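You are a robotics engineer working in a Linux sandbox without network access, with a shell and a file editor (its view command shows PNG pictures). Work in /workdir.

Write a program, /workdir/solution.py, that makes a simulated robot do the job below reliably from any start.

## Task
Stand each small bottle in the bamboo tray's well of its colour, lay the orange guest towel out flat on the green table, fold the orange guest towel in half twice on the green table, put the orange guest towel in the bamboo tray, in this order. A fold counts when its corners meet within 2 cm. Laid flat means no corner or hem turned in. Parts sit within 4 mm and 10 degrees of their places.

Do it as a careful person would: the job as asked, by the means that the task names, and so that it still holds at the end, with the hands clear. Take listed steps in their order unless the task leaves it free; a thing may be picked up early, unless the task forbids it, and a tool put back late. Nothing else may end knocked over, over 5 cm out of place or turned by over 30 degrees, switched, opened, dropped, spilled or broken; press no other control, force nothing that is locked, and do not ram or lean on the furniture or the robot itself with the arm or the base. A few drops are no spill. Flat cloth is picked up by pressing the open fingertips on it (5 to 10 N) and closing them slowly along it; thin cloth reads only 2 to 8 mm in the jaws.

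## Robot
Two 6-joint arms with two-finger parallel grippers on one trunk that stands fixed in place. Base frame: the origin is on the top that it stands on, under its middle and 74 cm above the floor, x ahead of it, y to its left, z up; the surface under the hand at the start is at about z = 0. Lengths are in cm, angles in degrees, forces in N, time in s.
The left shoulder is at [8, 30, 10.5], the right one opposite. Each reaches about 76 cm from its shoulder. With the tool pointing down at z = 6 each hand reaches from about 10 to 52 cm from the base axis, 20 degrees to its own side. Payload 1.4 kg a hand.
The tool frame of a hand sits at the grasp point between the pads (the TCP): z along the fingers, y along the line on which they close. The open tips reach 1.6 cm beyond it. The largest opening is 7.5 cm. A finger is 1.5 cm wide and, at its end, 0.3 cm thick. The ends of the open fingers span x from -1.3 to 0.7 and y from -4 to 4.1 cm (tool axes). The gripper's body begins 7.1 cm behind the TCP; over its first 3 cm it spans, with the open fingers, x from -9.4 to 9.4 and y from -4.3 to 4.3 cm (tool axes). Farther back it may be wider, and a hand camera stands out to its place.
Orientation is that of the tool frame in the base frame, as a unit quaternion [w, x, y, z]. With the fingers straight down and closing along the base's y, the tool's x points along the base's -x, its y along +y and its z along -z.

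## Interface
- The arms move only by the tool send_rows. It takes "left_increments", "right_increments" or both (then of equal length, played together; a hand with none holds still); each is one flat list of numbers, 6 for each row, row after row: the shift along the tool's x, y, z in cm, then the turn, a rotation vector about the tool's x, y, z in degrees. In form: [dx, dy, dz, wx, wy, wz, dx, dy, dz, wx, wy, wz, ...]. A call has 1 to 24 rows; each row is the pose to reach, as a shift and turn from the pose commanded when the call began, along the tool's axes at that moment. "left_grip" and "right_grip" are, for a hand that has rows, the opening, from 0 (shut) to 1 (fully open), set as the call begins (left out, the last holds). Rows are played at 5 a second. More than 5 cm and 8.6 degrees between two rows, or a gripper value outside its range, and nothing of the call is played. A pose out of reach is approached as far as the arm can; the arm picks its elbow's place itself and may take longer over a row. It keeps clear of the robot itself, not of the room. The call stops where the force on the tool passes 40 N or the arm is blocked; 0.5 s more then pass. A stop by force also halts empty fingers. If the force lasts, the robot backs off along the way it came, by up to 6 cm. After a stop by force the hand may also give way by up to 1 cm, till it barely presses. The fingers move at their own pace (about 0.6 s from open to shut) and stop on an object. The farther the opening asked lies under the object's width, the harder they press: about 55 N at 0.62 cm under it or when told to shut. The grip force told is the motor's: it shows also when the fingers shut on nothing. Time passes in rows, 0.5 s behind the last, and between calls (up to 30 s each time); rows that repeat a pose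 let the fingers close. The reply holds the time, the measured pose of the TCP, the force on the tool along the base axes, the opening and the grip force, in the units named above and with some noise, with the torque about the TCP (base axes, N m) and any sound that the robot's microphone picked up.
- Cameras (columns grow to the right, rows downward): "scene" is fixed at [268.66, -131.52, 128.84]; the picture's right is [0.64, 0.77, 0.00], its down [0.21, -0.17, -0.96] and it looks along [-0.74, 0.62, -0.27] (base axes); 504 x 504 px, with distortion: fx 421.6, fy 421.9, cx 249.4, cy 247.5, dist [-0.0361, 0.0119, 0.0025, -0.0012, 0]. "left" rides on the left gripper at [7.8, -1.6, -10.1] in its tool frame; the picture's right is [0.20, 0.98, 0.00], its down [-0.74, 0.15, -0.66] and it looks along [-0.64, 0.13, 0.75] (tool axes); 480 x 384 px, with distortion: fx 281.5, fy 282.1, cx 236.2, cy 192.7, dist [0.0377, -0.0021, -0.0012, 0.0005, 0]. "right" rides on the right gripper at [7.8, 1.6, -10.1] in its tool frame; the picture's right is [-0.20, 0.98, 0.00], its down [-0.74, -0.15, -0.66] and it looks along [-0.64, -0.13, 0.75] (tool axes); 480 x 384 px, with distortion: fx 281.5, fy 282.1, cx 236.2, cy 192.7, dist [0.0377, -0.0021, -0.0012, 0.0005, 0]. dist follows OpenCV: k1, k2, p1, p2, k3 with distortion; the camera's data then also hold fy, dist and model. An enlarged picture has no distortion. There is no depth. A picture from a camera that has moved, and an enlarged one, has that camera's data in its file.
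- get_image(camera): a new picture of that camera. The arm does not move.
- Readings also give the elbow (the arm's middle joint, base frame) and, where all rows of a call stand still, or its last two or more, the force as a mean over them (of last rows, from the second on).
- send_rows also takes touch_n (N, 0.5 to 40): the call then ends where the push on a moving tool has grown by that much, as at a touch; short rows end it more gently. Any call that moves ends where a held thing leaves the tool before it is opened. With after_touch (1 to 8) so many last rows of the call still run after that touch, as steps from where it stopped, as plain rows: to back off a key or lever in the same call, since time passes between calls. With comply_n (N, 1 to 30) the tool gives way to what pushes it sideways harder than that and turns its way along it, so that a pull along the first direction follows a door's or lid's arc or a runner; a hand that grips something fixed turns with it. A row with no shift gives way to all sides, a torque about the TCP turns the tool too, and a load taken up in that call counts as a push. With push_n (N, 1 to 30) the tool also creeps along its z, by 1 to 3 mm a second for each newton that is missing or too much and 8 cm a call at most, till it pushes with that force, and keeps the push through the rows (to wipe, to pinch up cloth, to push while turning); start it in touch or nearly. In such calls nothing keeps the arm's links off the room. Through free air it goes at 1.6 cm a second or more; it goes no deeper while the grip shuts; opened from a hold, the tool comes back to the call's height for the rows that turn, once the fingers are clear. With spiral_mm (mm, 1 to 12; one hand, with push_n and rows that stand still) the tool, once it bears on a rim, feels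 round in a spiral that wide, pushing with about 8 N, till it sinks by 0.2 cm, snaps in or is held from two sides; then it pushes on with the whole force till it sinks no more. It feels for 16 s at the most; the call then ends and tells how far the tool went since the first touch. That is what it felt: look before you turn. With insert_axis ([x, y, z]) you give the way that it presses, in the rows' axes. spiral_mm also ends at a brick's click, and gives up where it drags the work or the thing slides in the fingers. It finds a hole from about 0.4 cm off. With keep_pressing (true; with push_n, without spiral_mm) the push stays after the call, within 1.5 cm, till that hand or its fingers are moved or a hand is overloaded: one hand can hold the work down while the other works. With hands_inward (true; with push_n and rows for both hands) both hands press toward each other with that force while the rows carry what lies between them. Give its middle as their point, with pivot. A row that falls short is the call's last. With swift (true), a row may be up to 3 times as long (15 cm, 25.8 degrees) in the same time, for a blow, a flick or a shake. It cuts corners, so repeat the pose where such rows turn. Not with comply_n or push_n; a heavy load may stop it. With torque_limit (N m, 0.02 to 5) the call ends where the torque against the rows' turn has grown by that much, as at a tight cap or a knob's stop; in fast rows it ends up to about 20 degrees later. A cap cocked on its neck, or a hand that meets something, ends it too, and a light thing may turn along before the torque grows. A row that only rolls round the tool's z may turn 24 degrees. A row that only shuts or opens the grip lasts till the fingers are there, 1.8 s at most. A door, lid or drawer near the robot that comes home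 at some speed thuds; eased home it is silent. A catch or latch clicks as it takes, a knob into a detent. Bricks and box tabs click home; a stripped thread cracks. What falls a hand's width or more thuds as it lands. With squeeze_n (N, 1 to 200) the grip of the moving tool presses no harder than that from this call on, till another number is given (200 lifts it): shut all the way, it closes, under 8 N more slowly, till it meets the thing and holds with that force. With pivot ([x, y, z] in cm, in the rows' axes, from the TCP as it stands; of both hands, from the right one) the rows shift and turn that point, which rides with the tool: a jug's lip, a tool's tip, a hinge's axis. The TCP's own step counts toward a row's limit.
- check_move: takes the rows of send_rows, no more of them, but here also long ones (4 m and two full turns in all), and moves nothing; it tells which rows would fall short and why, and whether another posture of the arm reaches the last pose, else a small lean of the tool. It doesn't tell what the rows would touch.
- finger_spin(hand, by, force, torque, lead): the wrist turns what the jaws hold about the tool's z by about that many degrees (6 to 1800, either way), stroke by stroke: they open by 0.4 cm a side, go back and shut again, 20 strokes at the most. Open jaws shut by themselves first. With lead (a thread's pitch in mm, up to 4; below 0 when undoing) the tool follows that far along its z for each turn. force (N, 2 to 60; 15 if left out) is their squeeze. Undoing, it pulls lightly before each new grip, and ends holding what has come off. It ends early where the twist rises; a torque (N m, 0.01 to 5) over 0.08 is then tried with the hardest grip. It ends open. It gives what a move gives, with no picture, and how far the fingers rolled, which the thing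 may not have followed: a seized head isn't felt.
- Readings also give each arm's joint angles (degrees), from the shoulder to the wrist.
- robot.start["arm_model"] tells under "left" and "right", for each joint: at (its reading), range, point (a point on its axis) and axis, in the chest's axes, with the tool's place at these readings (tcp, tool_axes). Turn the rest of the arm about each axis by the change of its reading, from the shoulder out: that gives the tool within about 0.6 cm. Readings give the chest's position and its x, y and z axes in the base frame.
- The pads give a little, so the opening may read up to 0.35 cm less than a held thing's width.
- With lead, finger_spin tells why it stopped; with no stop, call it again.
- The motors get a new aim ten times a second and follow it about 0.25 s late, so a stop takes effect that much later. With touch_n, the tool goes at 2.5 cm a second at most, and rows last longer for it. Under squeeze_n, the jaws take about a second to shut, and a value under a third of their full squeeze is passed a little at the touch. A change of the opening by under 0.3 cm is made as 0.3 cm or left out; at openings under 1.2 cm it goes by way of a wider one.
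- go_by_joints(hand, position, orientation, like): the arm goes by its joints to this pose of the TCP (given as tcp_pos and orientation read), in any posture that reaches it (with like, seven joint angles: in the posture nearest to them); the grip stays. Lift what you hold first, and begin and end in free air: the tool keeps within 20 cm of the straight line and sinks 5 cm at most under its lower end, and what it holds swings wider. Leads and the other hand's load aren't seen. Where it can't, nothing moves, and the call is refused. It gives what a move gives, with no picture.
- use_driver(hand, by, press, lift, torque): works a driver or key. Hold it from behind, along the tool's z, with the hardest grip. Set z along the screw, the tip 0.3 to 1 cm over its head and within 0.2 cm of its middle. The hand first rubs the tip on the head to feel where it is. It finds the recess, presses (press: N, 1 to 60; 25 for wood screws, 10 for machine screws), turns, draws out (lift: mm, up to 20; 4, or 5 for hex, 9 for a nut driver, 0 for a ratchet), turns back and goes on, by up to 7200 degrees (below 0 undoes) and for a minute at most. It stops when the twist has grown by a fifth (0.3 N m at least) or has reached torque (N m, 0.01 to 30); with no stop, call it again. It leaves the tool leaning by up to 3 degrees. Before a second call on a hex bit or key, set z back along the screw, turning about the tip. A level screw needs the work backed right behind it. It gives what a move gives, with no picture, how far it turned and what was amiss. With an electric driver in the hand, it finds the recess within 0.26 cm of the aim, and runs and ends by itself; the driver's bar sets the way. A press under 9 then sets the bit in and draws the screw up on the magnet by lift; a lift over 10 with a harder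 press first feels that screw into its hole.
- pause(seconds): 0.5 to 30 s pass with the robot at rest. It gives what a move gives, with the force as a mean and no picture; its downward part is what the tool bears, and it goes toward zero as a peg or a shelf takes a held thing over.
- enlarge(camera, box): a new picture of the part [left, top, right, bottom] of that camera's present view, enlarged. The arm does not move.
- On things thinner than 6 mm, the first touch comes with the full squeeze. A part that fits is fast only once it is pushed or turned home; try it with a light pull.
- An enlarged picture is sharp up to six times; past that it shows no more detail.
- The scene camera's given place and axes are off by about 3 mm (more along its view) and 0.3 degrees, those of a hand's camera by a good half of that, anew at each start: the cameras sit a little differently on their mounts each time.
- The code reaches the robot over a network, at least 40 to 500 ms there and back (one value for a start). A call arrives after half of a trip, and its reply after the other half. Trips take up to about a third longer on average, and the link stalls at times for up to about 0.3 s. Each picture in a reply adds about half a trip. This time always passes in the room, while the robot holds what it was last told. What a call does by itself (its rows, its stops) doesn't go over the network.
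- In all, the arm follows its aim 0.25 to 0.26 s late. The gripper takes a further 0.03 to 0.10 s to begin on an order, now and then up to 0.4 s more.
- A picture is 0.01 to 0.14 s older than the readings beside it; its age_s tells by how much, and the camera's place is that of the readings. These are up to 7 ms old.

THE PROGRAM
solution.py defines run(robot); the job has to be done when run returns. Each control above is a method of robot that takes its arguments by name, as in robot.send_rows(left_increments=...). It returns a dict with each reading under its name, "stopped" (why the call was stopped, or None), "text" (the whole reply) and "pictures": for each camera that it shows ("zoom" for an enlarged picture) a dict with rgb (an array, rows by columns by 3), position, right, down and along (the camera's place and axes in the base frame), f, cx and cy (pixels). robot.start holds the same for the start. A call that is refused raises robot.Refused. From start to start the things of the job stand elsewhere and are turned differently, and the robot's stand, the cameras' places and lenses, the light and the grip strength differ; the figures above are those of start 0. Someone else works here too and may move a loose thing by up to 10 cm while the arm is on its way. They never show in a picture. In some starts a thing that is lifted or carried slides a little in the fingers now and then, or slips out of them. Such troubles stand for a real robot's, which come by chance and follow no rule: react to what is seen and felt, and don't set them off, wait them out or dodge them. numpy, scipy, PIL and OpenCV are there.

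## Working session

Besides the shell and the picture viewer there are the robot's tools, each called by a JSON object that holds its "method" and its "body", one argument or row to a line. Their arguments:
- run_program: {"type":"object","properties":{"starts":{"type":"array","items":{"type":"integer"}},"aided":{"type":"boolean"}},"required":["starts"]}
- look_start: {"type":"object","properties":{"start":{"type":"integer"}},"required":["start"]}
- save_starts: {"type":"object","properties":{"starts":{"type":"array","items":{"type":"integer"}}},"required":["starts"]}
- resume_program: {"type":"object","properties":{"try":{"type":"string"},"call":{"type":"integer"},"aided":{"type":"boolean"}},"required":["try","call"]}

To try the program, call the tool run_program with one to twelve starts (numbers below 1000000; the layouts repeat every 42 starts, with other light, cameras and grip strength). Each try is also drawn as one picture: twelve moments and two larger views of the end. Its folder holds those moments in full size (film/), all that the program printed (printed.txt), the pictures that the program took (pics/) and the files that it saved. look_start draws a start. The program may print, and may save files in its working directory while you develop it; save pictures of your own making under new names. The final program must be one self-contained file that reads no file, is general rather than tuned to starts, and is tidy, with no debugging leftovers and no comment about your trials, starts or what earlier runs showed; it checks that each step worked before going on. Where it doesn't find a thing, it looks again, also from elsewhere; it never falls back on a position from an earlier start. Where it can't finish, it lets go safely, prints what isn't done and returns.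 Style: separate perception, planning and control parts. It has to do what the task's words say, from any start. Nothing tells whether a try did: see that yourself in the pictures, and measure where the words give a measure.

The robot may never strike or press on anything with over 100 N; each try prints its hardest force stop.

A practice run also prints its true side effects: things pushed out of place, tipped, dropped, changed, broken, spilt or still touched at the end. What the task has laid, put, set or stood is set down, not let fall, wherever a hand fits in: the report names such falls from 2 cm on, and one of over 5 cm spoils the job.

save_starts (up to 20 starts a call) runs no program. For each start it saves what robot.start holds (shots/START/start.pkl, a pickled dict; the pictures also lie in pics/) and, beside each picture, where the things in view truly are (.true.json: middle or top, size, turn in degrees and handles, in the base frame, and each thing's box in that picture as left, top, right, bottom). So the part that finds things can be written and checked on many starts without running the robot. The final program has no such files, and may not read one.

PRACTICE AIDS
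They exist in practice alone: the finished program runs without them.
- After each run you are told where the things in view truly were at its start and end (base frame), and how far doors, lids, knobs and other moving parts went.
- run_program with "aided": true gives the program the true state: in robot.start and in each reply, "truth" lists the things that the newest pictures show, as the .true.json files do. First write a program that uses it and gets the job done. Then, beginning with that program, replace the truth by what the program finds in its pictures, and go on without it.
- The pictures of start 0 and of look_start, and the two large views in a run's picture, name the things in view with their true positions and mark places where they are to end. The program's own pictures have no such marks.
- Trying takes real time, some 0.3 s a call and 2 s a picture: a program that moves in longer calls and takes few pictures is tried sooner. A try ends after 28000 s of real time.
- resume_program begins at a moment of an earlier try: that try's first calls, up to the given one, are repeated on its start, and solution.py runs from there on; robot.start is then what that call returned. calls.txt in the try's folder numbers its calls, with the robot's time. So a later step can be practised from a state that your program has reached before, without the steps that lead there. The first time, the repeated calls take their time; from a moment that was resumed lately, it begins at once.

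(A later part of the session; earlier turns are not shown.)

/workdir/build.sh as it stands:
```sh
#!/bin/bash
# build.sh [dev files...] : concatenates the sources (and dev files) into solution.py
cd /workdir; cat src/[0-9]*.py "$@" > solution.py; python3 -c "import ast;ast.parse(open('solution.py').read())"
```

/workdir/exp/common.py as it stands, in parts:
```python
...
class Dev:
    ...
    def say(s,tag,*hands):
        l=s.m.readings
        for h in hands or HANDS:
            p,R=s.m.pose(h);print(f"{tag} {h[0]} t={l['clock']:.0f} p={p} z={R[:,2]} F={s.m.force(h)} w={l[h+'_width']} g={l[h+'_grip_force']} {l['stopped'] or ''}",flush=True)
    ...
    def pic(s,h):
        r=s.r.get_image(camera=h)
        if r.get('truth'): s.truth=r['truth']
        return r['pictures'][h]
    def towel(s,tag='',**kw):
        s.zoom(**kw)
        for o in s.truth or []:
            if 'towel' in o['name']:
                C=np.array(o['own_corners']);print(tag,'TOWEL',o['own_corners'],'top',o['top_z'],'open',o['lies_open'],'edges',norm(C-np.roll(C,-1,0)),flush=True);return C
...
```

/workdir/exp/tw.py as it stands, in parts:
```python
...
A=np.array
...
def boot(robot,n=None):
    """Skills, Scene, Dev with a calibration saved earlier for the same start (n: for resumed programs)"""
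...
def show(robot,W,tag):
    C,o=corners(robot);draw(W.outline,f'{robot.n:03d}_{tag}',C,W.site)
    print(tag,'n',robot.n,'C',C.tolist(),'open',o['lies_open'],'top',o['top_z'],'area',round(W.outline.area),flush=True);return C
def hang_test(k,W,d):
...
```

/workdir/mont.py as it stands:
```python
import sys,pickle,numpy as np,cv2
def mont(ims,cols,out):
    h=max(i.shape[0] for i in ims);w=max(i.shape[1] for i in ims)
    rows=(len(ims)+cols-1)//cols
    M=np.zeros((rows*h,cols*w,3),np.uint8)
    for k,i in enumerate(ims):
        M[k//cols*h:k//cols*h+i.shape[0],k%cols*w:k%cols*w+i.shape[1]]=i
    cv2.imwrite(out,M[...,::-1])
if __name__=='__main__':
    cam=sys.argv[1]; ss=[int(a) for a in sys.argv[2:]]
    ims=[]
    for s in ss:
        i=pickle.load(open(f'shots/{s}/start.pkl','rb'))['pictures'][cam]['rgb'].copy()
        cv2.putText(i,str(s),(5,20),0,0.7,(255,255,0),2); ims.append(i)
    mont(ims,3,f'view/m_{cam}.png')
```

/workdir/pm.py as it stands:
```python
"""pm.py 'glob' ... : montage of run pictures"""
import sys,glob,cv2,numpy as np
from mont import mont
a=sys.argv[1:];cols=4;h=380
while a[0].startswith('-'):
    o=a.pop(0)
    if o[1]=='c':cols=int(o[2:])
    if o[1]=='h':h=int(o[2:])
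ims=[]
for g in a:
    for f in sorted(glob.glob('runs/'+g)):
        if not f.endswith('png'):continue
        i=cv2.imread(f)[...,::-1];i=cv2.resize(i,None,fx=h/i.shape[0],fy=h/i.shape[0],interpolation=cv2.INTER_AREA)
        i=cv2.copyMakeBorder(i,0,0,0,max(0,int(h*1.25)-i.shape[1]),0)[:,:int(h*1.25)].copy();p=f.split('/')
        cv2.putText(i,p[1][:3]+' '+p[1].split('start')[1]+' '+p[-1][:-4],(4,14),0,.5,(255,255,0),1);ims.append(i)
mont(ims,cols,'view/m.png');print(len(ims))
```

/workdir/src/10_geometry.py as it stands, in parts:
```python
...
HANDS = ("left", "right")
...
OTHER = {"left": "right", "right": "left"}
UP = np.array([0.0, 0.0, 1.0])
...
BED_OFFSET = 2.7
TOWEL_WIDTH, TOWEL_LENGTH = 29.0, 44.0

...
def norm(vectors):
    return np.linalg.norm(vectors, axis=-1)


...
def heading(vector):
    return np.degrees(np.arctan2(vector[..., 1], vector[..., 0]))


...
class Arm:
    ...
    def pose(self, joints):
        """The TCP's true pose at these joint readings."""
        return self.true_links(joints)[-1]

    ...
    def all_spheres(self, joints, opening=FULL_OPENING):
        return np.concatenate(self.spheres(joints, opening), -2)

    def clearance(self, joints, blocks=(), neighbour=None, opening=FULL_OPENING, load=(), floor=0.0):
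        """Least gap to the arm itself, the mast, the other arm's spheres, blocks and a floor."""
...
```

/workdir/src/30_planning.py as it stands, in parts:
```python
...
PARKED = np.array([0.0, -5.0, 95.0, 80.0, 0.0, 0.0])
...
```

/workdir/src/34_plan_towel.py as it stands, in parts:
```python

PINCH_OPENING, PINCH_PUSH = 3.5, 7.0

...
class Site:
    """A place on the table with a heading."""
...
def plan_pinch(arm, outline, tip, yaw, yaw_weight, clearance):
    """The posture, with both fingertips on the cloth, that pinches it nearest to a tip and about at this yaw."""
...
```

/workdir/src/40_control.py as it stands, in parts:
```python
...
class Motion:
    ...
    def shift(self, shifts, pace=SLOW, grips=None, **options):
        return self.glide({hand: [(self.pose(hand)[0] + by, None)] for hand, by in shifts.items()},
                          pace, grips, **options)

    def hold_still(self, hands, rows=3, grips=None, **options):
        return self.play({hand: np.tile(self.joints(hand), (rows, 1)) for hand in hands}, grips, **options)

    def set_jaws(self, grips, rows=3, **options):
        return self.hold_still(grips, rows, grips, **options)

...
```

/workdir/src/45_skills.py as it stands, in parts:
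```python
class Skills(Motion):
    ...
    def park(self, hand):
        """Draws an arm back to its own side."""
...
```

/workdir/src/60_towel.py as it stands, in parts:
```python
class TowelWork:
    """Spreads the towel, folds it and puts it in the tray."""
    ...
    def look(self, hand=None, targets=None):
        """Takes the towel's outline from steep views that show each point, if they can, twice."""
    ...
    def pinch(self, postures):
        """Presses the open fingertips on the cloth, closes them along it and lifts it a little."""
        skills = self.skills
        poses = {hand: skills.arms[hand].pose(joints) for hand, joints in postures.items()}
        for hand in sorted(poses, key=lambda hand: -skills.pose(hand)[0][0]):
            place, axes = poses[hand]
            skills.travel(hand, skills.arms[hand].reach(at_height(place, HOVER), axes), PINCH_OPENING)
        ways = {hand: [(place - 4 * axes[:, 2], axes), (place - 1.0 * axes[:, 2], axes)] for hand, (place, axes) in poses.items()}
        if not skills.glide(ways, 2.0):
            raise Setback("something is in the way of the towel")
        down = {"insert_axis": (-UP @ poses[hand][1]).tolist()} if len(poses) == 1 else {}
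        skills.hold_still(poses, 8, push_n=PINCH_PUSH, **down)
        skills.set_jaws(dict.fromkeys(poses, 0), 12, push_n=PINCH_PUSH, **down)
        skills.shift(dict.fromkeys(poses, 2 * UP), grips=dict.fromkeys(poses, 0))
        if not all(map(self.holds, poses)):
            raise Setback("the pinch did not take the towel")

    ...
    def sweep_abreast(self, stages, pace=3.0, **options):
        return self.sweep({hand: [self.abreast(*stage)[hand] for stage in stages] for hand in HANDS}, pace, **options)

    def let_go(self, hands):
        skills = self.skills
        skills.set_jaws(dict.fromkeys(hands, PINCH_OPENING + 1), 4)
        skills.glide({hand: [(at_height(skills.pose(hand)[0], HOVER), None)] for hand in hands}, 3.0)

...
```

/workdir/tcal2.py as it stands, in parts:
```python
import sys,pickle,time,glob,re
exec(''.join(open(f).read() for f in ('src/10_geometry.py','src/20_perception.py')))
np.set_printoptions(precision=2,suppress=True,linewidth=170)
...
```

View /workdir/view/m.png

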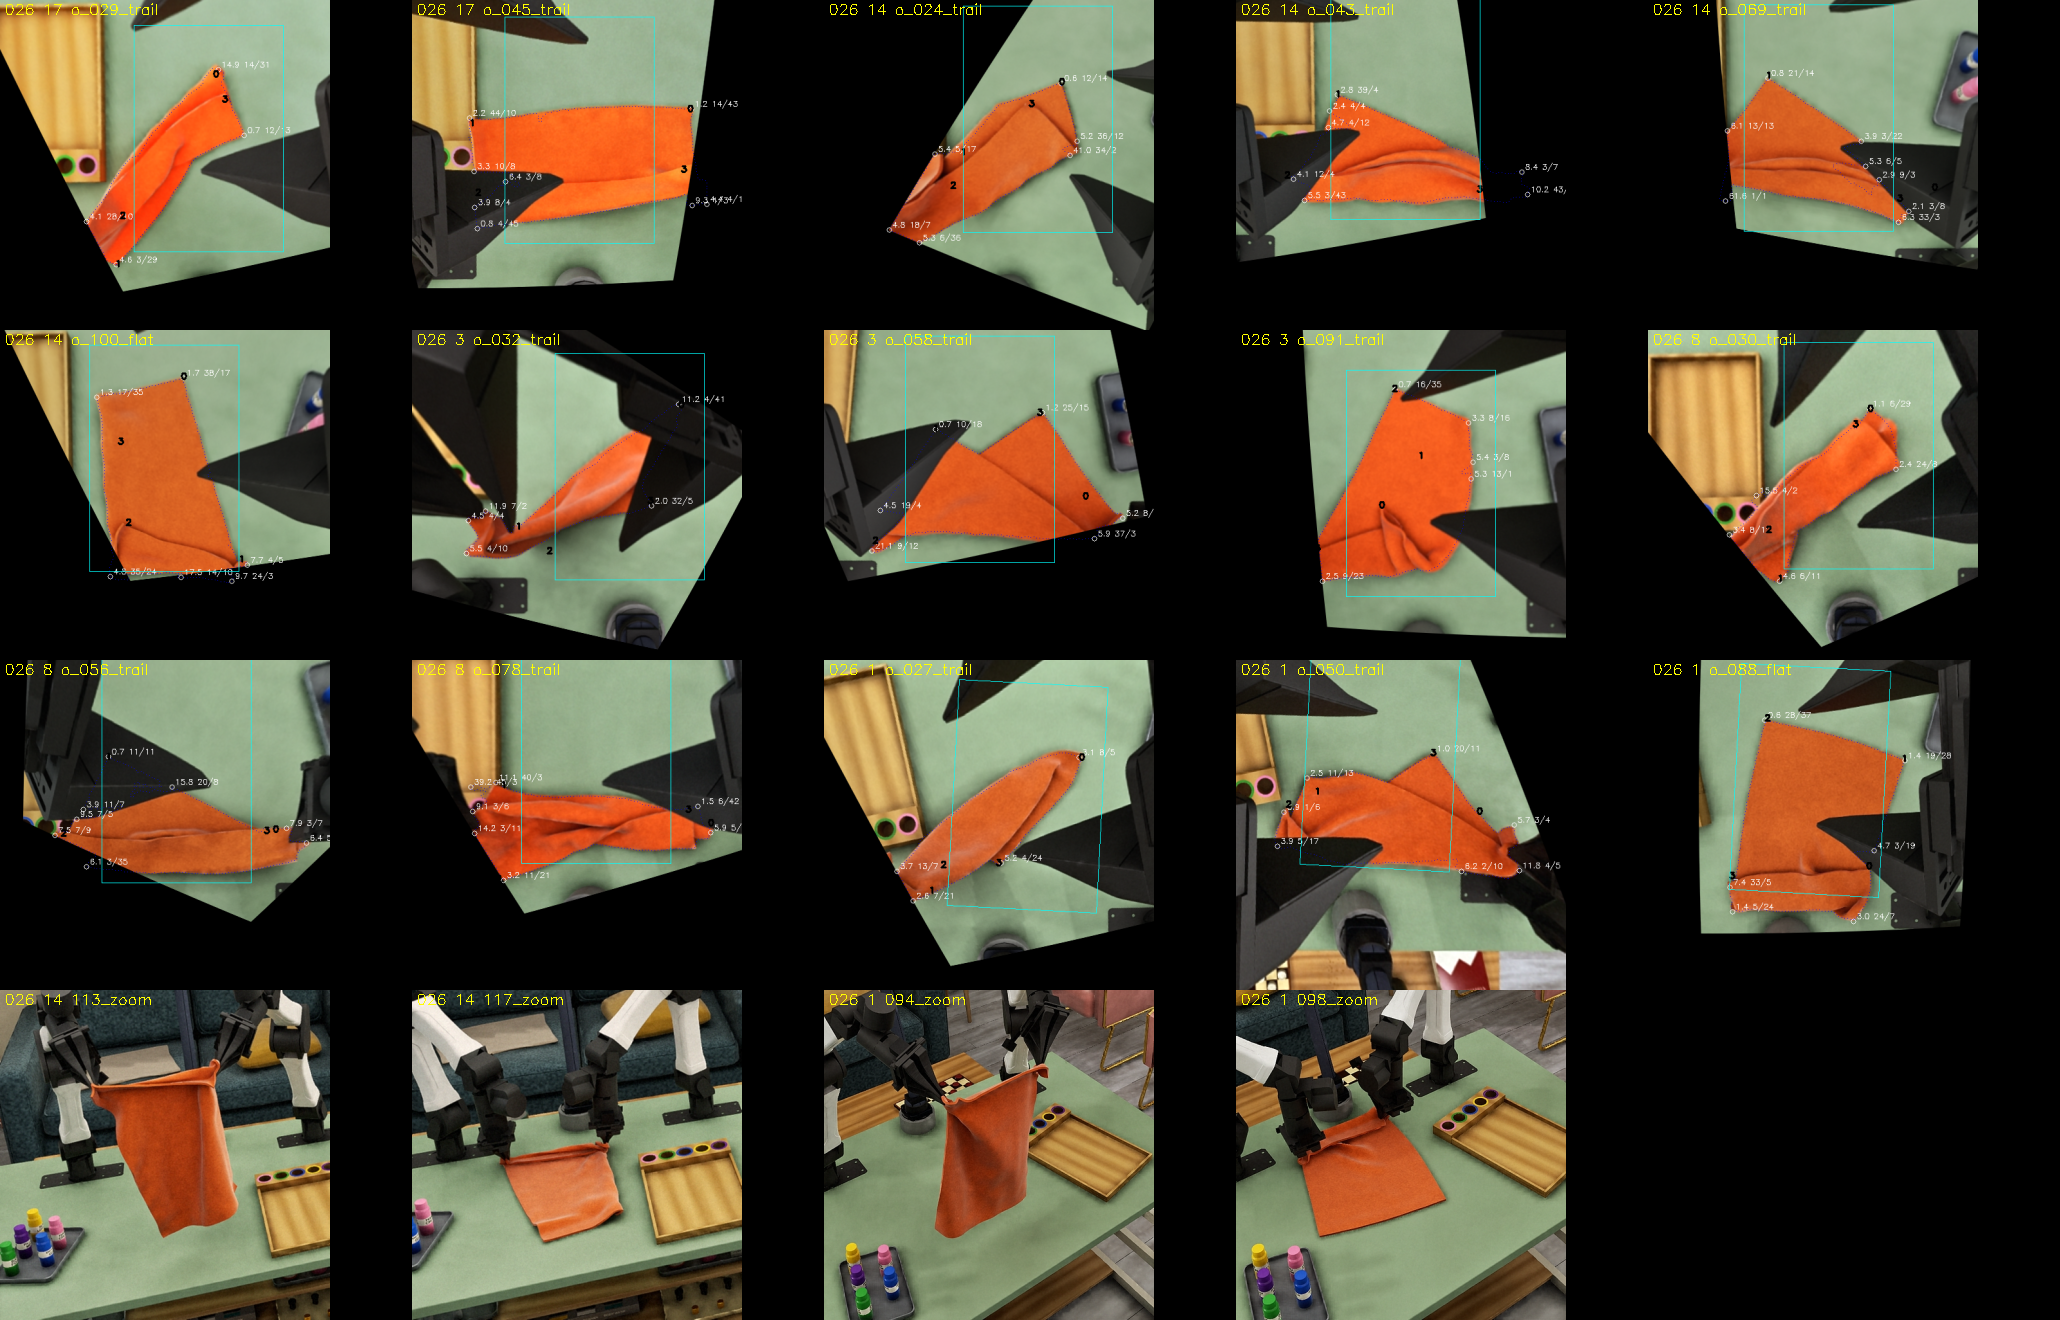

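```bash
cd /workdir && python3 - <<'E'
def sub(f,a,b):
    s=open(f).read();assert s.count(a)>=1,(f,a);open(f,'w').write(s.replace(a,b))
sub('src/34_plan_towel.py','PINCH_OPENING, PINCH_PUSH = 3.5, 7.0','PINCH_OPENING, PINCH_PUSH = 4.5, 7.0')
sub('src/10_geometry.py','TOWEL_WIDTH, TOWEL_LENGTH = 29.0, 44.0','TOWEL_WIDTH, TOWEL_LENGTH = 28.0, 44.0')
sub('src/60_towel.py','''        skills.set_jaws(dict.fromkeys(poses, 0), 12, push_n=PINCH_PUSH, **down)
        skills.shift(dict.fromkeys(poses, 2 * UP), grips=dict.fromkeys(poses, 0))
''','''        skills.set_jaws(dict.fromkeys(poses, 0.7), 4, push_n=PINCH_PUSH, **down)
        skills.set_jaws(dict.fromkeys(poses, 0), 2)
        skills.shift(dict.fromkeys(poses, 2 * UP))
''')
E
cat >> exp/tw.py <<'E'
SITES={17:(A([31.5,0]),0),14:(A([34.5,-5.5]),0),3:(A([31,0]),0),8:(A([31,-1]),0),1:(A([31,-4.5]),-3),26:(A([29.5,-5]),-9)}
def wboot(robot,n=None):
    k,sc,d=boot(robot,n);W=TowelWork(k,sc);sc.bottles={};W.site=Site(*SITES[d.n]);return k,sc,d,W
def pair(k,W,tips,yaws,w=0.3):
    P={}
    for h in HANDS:
        nb=k.arms[OTHER[h]].all_spheres(P[OTHER[h]],4.5) if P else k.arms[OTHER[h]].all_spheres(PARKED)
        P[h]=plan_pinch(k.arms[h],W.outline,tips[h],yaws[h],w,W.clearance(h,nb))
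    return P
def nearest(o,p): return min(o.corners,key=lambda c:norm(c.tip-A(p)[:2]))
def both(d): [d.pic(h) for h in HANDS]
E
cat > exp/e10.py <<'E'
@guarded
def run(robot):
    k,sc,d,W=wboot(robot,1);o=W.look();C=show(robot,W,'a')
    T={'left':nearest(o,C[2]).tip,'right':nearest(o,C[1]).tip};yaw=heading(T['left']-T['right'])-90
    k.park('right');P=pair(k,W,T,dict.fromkeys(HANDS,yaw));print({h:k.arms[h].pose(P[h])[0] for h in HANDS})
    W.pinch(P);d.say('got');both(d);d.towel('got')
    s,f=hang_test(k,W,d);s-=3;d.towel('hang',c=(45,W.site.centre[1],22));print('hang',robot.n)
    W.sweep_abreast([(25,s,45),(21,s,41),(-13,s,6),(-19,s,2.6)],2.0);d.towel('laid',c=(20,-4,0),half=22);both(d);print('laid',robot.n)
    k.hold_still(HANDS,5,push_n=3);d.say('down');k.set_jaws(dict.fromkeys(HANDS,4.5),4,push_n=3);d.say('open');both(d);d.towel('open',c=(20,-4,0),half=22)
    W.let_go(HANDS);both(d);k.park('left');W.look();show(robot,W,'flat')
E
./build.sh exp/common.py exp/tw.py exp/e10.py
```

```text
(no output)
```

{"method": "resume_program", "body": {
  "try": "runs/026_start1",
  "call": 88,
  "aided": true
}}

```text
start 1: the program ran to its end; ended at 240 s after 49 calls; force stops 0; side effects: none; picture: runs/027_start1/film.png
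truly, at the start (base frame, cm): bamboo tray middle [37.5, 28.3, 1.3], turned 102.0 degrees; small hand cream bottle middle [42.3, -31.2, 4.3], turned 75.0 degrees; small bath foam bottle middle [49.6, -39.6, 4.3], turned 75.0 degrees; small shower gel bottle middle [48.3, -32.8, 4.3], turned 75.0 degrees; small sun lotion bottle middle [37.7, -36.3, 4.3], turned 75.0 degrees; small pillow mist bottle middle [43.7, -38.0, 4.3], turned 75.0 degrees; orange guest towel middle [40.5, -7.4, 2.0], its own corners [[37.7, -16.3, 0.3], [45.3, -4.3, 0.3], [49.2, 0.9, 2.8], [32.4, -15.0, 0.3]], 27% lying open; green table top [28.0, -5.0, 0.0], turned 90.0 degrees; bamboo tray top [40.2, 28.8, 0.6], turned 102.0 degrees; small grey tray middle [44.5, -35.0, 0.7], turned 75.0 degrees
truly, at the end (base frame, cm): bamboo tray middle [37.5, 28.3, 1.3], turned 102.0 degrees; small hand cream bottle middle [42.3, -31.2, 4.3], turned 75.0 degrees; small bath foam bottle middle [49.6, -39.6, 4.3], turned 75.0 degrees; small shower gel bottle middle [48.3, -32.8, 4.3], turned 75.0 degrees; small sun lotion bottle middle [37.7, -36.3, 4.3], turned 75.0 degrees; small pillow mist bottle middle [43.7, -38.0, 4.3], turned 75.0 degrees; orange guest towel middle [51.4, -3.6, 1.6], its own corners [[49.8, -16.9, 0.5], [61.3, -16.6, 0.3], [62.8, 2.6, 0.8], [49.6, 9.1, 0.3]], 33% lying open; green table top [28.0, -5.0, 0.0], turned 90.0 degrees; bamboo tray top [40.2, 28.8, 0.6], turned 102.0 degrees; small grey tray middle [44.5, -35.0, 0.7], turned 75.0 degrees
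a n 10 C [[14.4, -15.9, 0.9], [35.2, -22.8, 0.3], [43.1, 3.8, 0.4], [12.5, 10.7, 1.4]] open 0.75 top 3.6 area 930
{'left': array([40.36,  1.49,  1.9 ]), 'right': array([ 34.5 , -19.31,   1.9 ])}
STOPPED 16 stopped in row 2 (right hand): the held thing left the tool; the commanded pose is now the
got l t=208 p=[40.02  0.32  4.06] z=[-0.01 -0.06 -1.  ] F=[-1.7 -0.2 -1. ] w=0.35 g=47.9 
got r t=208 p=[ 34.9  -17.93   3.77] z=[ 0.01  0.07 -1.  ] F=[ 0.4  2.6 -1. ] w=0.42 g=51.6 
got TOWEL [[14.8, -15.7, 1.1], [36.5, -18.9, 0.3], [42.2, -0.5, 2.1], [13.3, 10.5, 1.6]] top 3.7 open 0.67 edges [21.95 19.35 30.93 26.25]
stretch [[18.1, -0.4], [20.3, -1.0], [21.1, -5.2], [21.3, -7.5], [22.1, -19.5]]
hang TOWEL [[45.1, -16.9, 2.6], [51.8, -16.3, 44.3], [51.3, 4.5, 45.9], [49.1, 9.5, 4.3]] top 46.1 open 0.1 edges [42.24 20.87 41.96 26.76]
hang 32
laid TOWEL [[49.8, -16.8, 0.3], [53.7, -15.9, 38.0], [52.7, 4.5, 41.5], [50.2, 9.1, 0.3]] top 41.7 open 0.12 edges [37.91 20.72 41.53 25.9 ]
laid 37
down l t=228 p=[51.06  5.28 40.03] z=[ 0.8  -0.45 -0.4 ] F=[-0.17 -5.34 -2.43] w=0.35 g=47.6 
down r t=228 p=[ 50.63 -16.13  38.45] z=[ 0.84  0.26 -0.48] F=[-1.41  5.12 -1.47] w=0.4 g=51.6 
open l t=229 p=[51.91  6.57 39.65] z=[ 0.83 -0.38 -0.41] F=[ 0.11 -0.18 -1.49] w=4.49 g=0.0 
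open r t=229 p=[ 51.21 -17.76  37.68] z=[ 0.85  0.19 -0.49] F=[-0.1   0.1   0.44] w=4.53 g=0.0 
open TOWEL [[49.8, -16.9, 0.5], [61.3, -16.6, 0.3], [62.8, 2.6, 0.8], [49.6, 9.1, 0.3]] top 4.8 open 0.33 edges [11.51 19.26 14.72 26.  ]
STOPPED 44 stopped in row 11 (left hand): the arm was blocked; the commanded pose is now the measured
FAILED 49 Setback('the left arm was stopped on its way') ['run:1835', 'park:1215', 'travel:1206']
```

```bash
cd /workdir; ls runs | tail -1; R=$(ls runs | tail -1); python3 pm.py -c5 -h320 "$R/pics/0*" "$R/pics/1*" "$R/pics/o_*"
```

```text
027_start1
17
```

View /workdir/view/m.png

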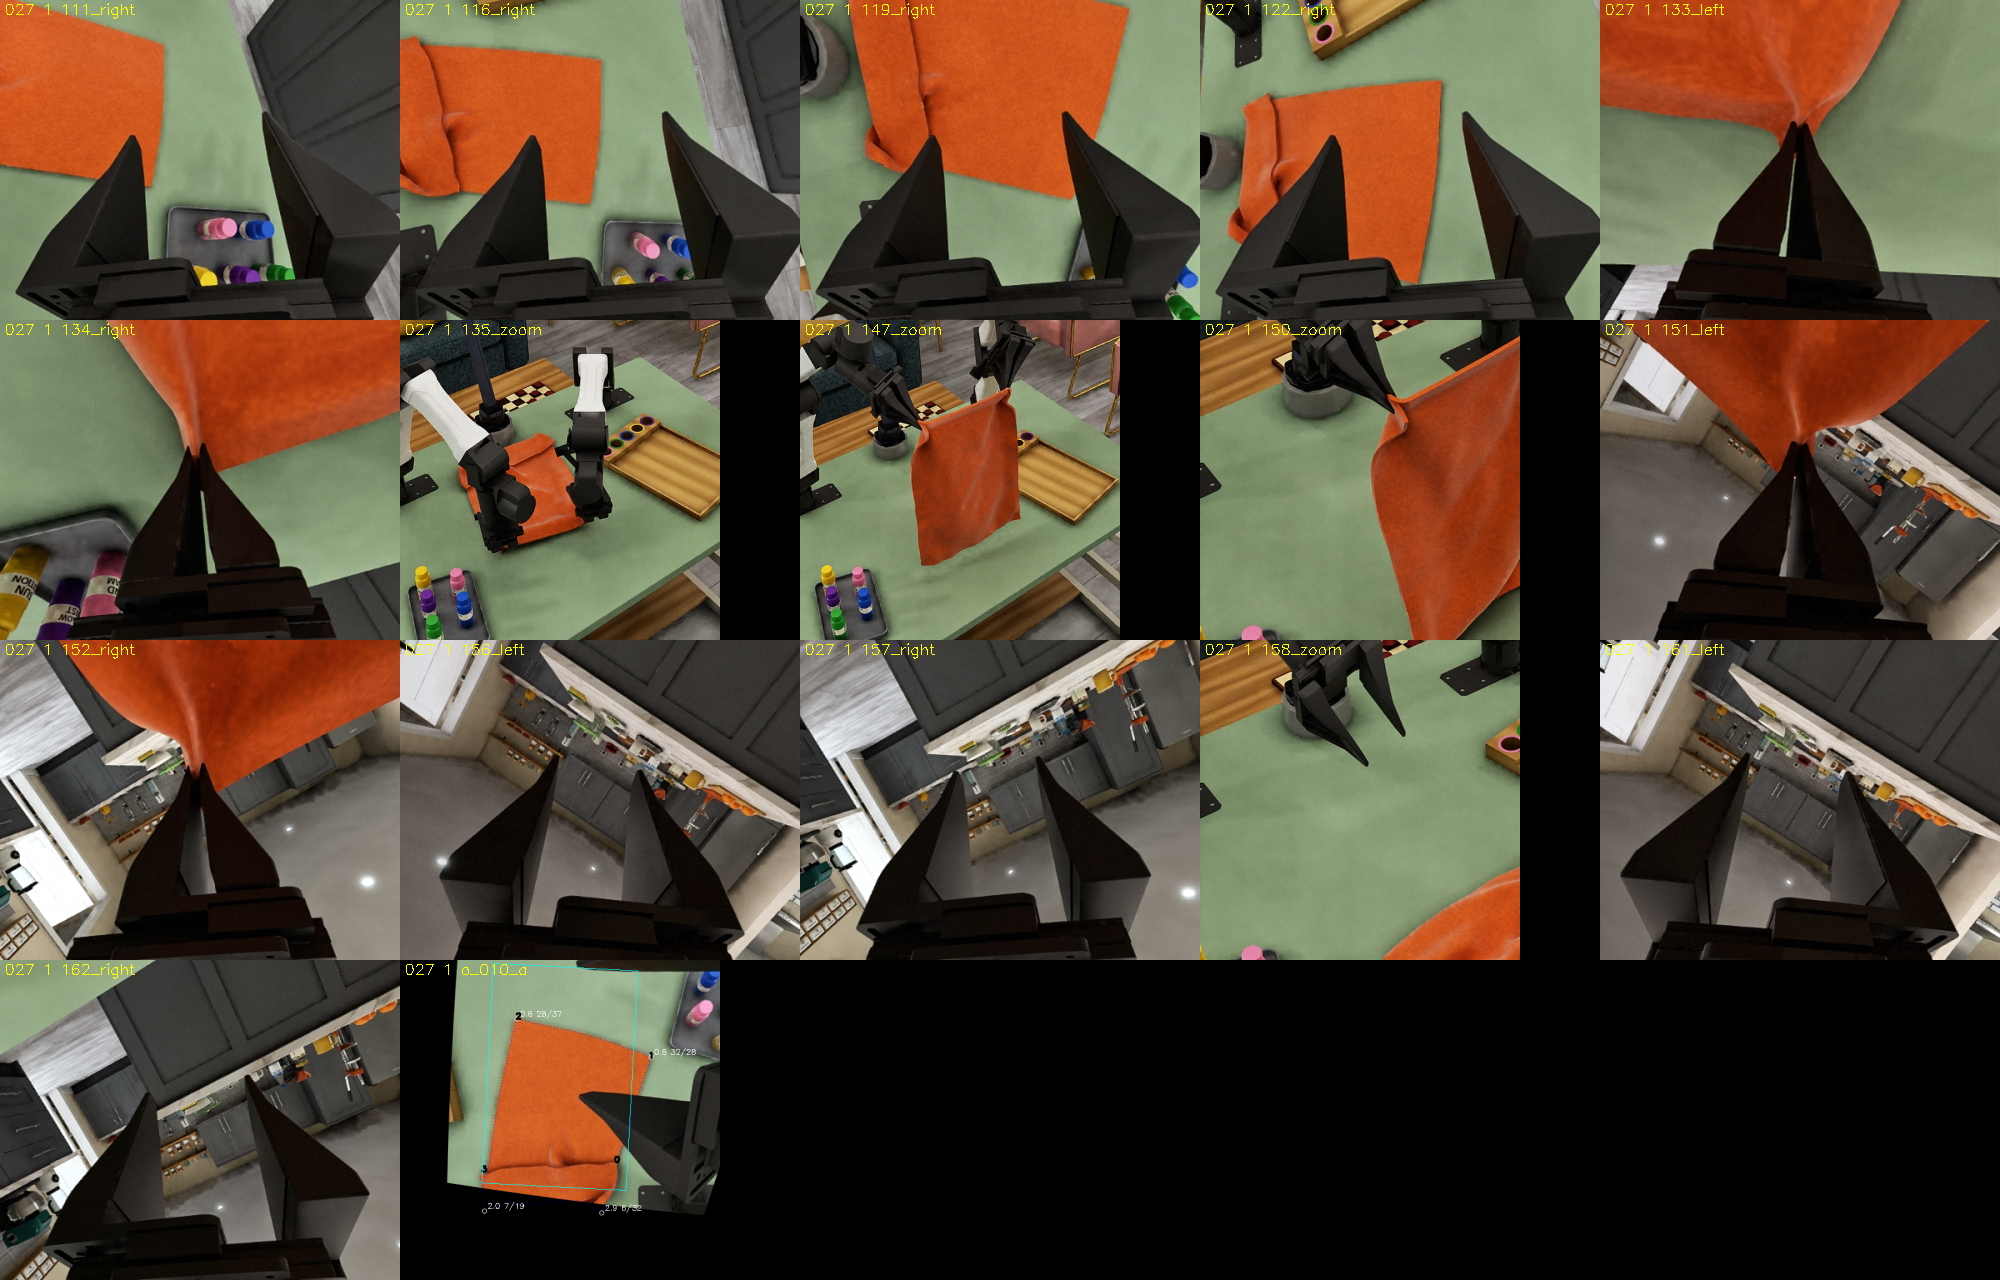

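```bash
cd /workdir; ls; ls src exp runs; wc -l src/*.py exp/*.py; cat build.sh
```

```text
__pycache__
build.sh
cal0.pkl
cal0.py
cal1.py
cal2.pkl
col0.py
col3.pkl
dev.py
exp
kin0.py
lay.py
lib0.py
mont.py
mrun.py
off.py
per0.py
pics
pm.py
pnp0.py
runs
shots
solution.py
src
start0
summ.py
t1.py
t10.py
t11.py
t12.py
t13.py
t14.py
t2.py
t3.py
t4.py
t5.py
t6.py
t7.py
t8.py
t9.py
tcal.py
tcal2.py
tcal3.py
tcal4.py
tcal5.py
tcal6.py
tcal7.py
tcol.py
tcol2.py
tcol3.py
tmap.py
tr.py
view
exp:
common.py
e1.py
e10.py
e2.py
e3.py
e4.py
e5.py
e6.py
e7.py
e8.py
e9.py
tw.py

runs:
002_start1
005_start0
006_start0
007_start1
008_start1
009_start1
010_start1
011_start1
012_start1
013_start14
013_start2
013_start31
013_start7
014_start1
015_start1
016_start1
017_start1
018_start1
018_start14
018_start20
018_start28
018_start32
018_start39
019_start1
019_start32
019_start39
020_start1
020_start17
020_start26
020_start3
020_start39
020_start8
021_start17
021_start26
021_start32
021_start39
022_start1
023_start1
023_start14
023_start39
024_start14
024_start17
024_start3
024_start8
025_start1
025_start14
025_start17
025_start26
025_start3
025_start8
026_start1
026_start14
026_start17
026_start26
026_start3
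026_start8
027_start1

src:
10_geometry.py
20_perception.py
22_map.py
24_outline.py
30_planning.py
32_plan_bottles.py
34_plan_towel.py
40_control.py
45_skills.py
50_survey.py
55_bottles.py
60_towel.py
   324 src/10_geometry.py
   307 src/20_perception.py
   101 src/22_map.py
    62 src/24_outline.py
    95 src/30_planning.py
   112 src/32_plan_bottles.py
    77 src/34_plan_towel.py
    99 src/40_control.py
    62 src/45_skills.py
   155 src/50_survey.py
   193 src/55_bottles.py
   102 src/60_towel.py
    73 exp/common.py
    11 exp/e1.py
    10 exp/e10.py
    14 exp/e2.py
    13 exp/e3.py
    19 exp/e4.py
     5 exp/e5.py
    15 exp/e6.py
    16 exp/e7.py
    11 exp/e8.py
    38 exp/e9.py
    63 exp/tw.py
  1977 total
#!/bin/bash
# build.sh [dev files...] : concatenates the sources (and dev files) into solution.py
cd /workdir; cat src/[0-9]*.py "$@" > solution.py; python3 -c "import ast;ast.parse(open('solution.py').read())"
```

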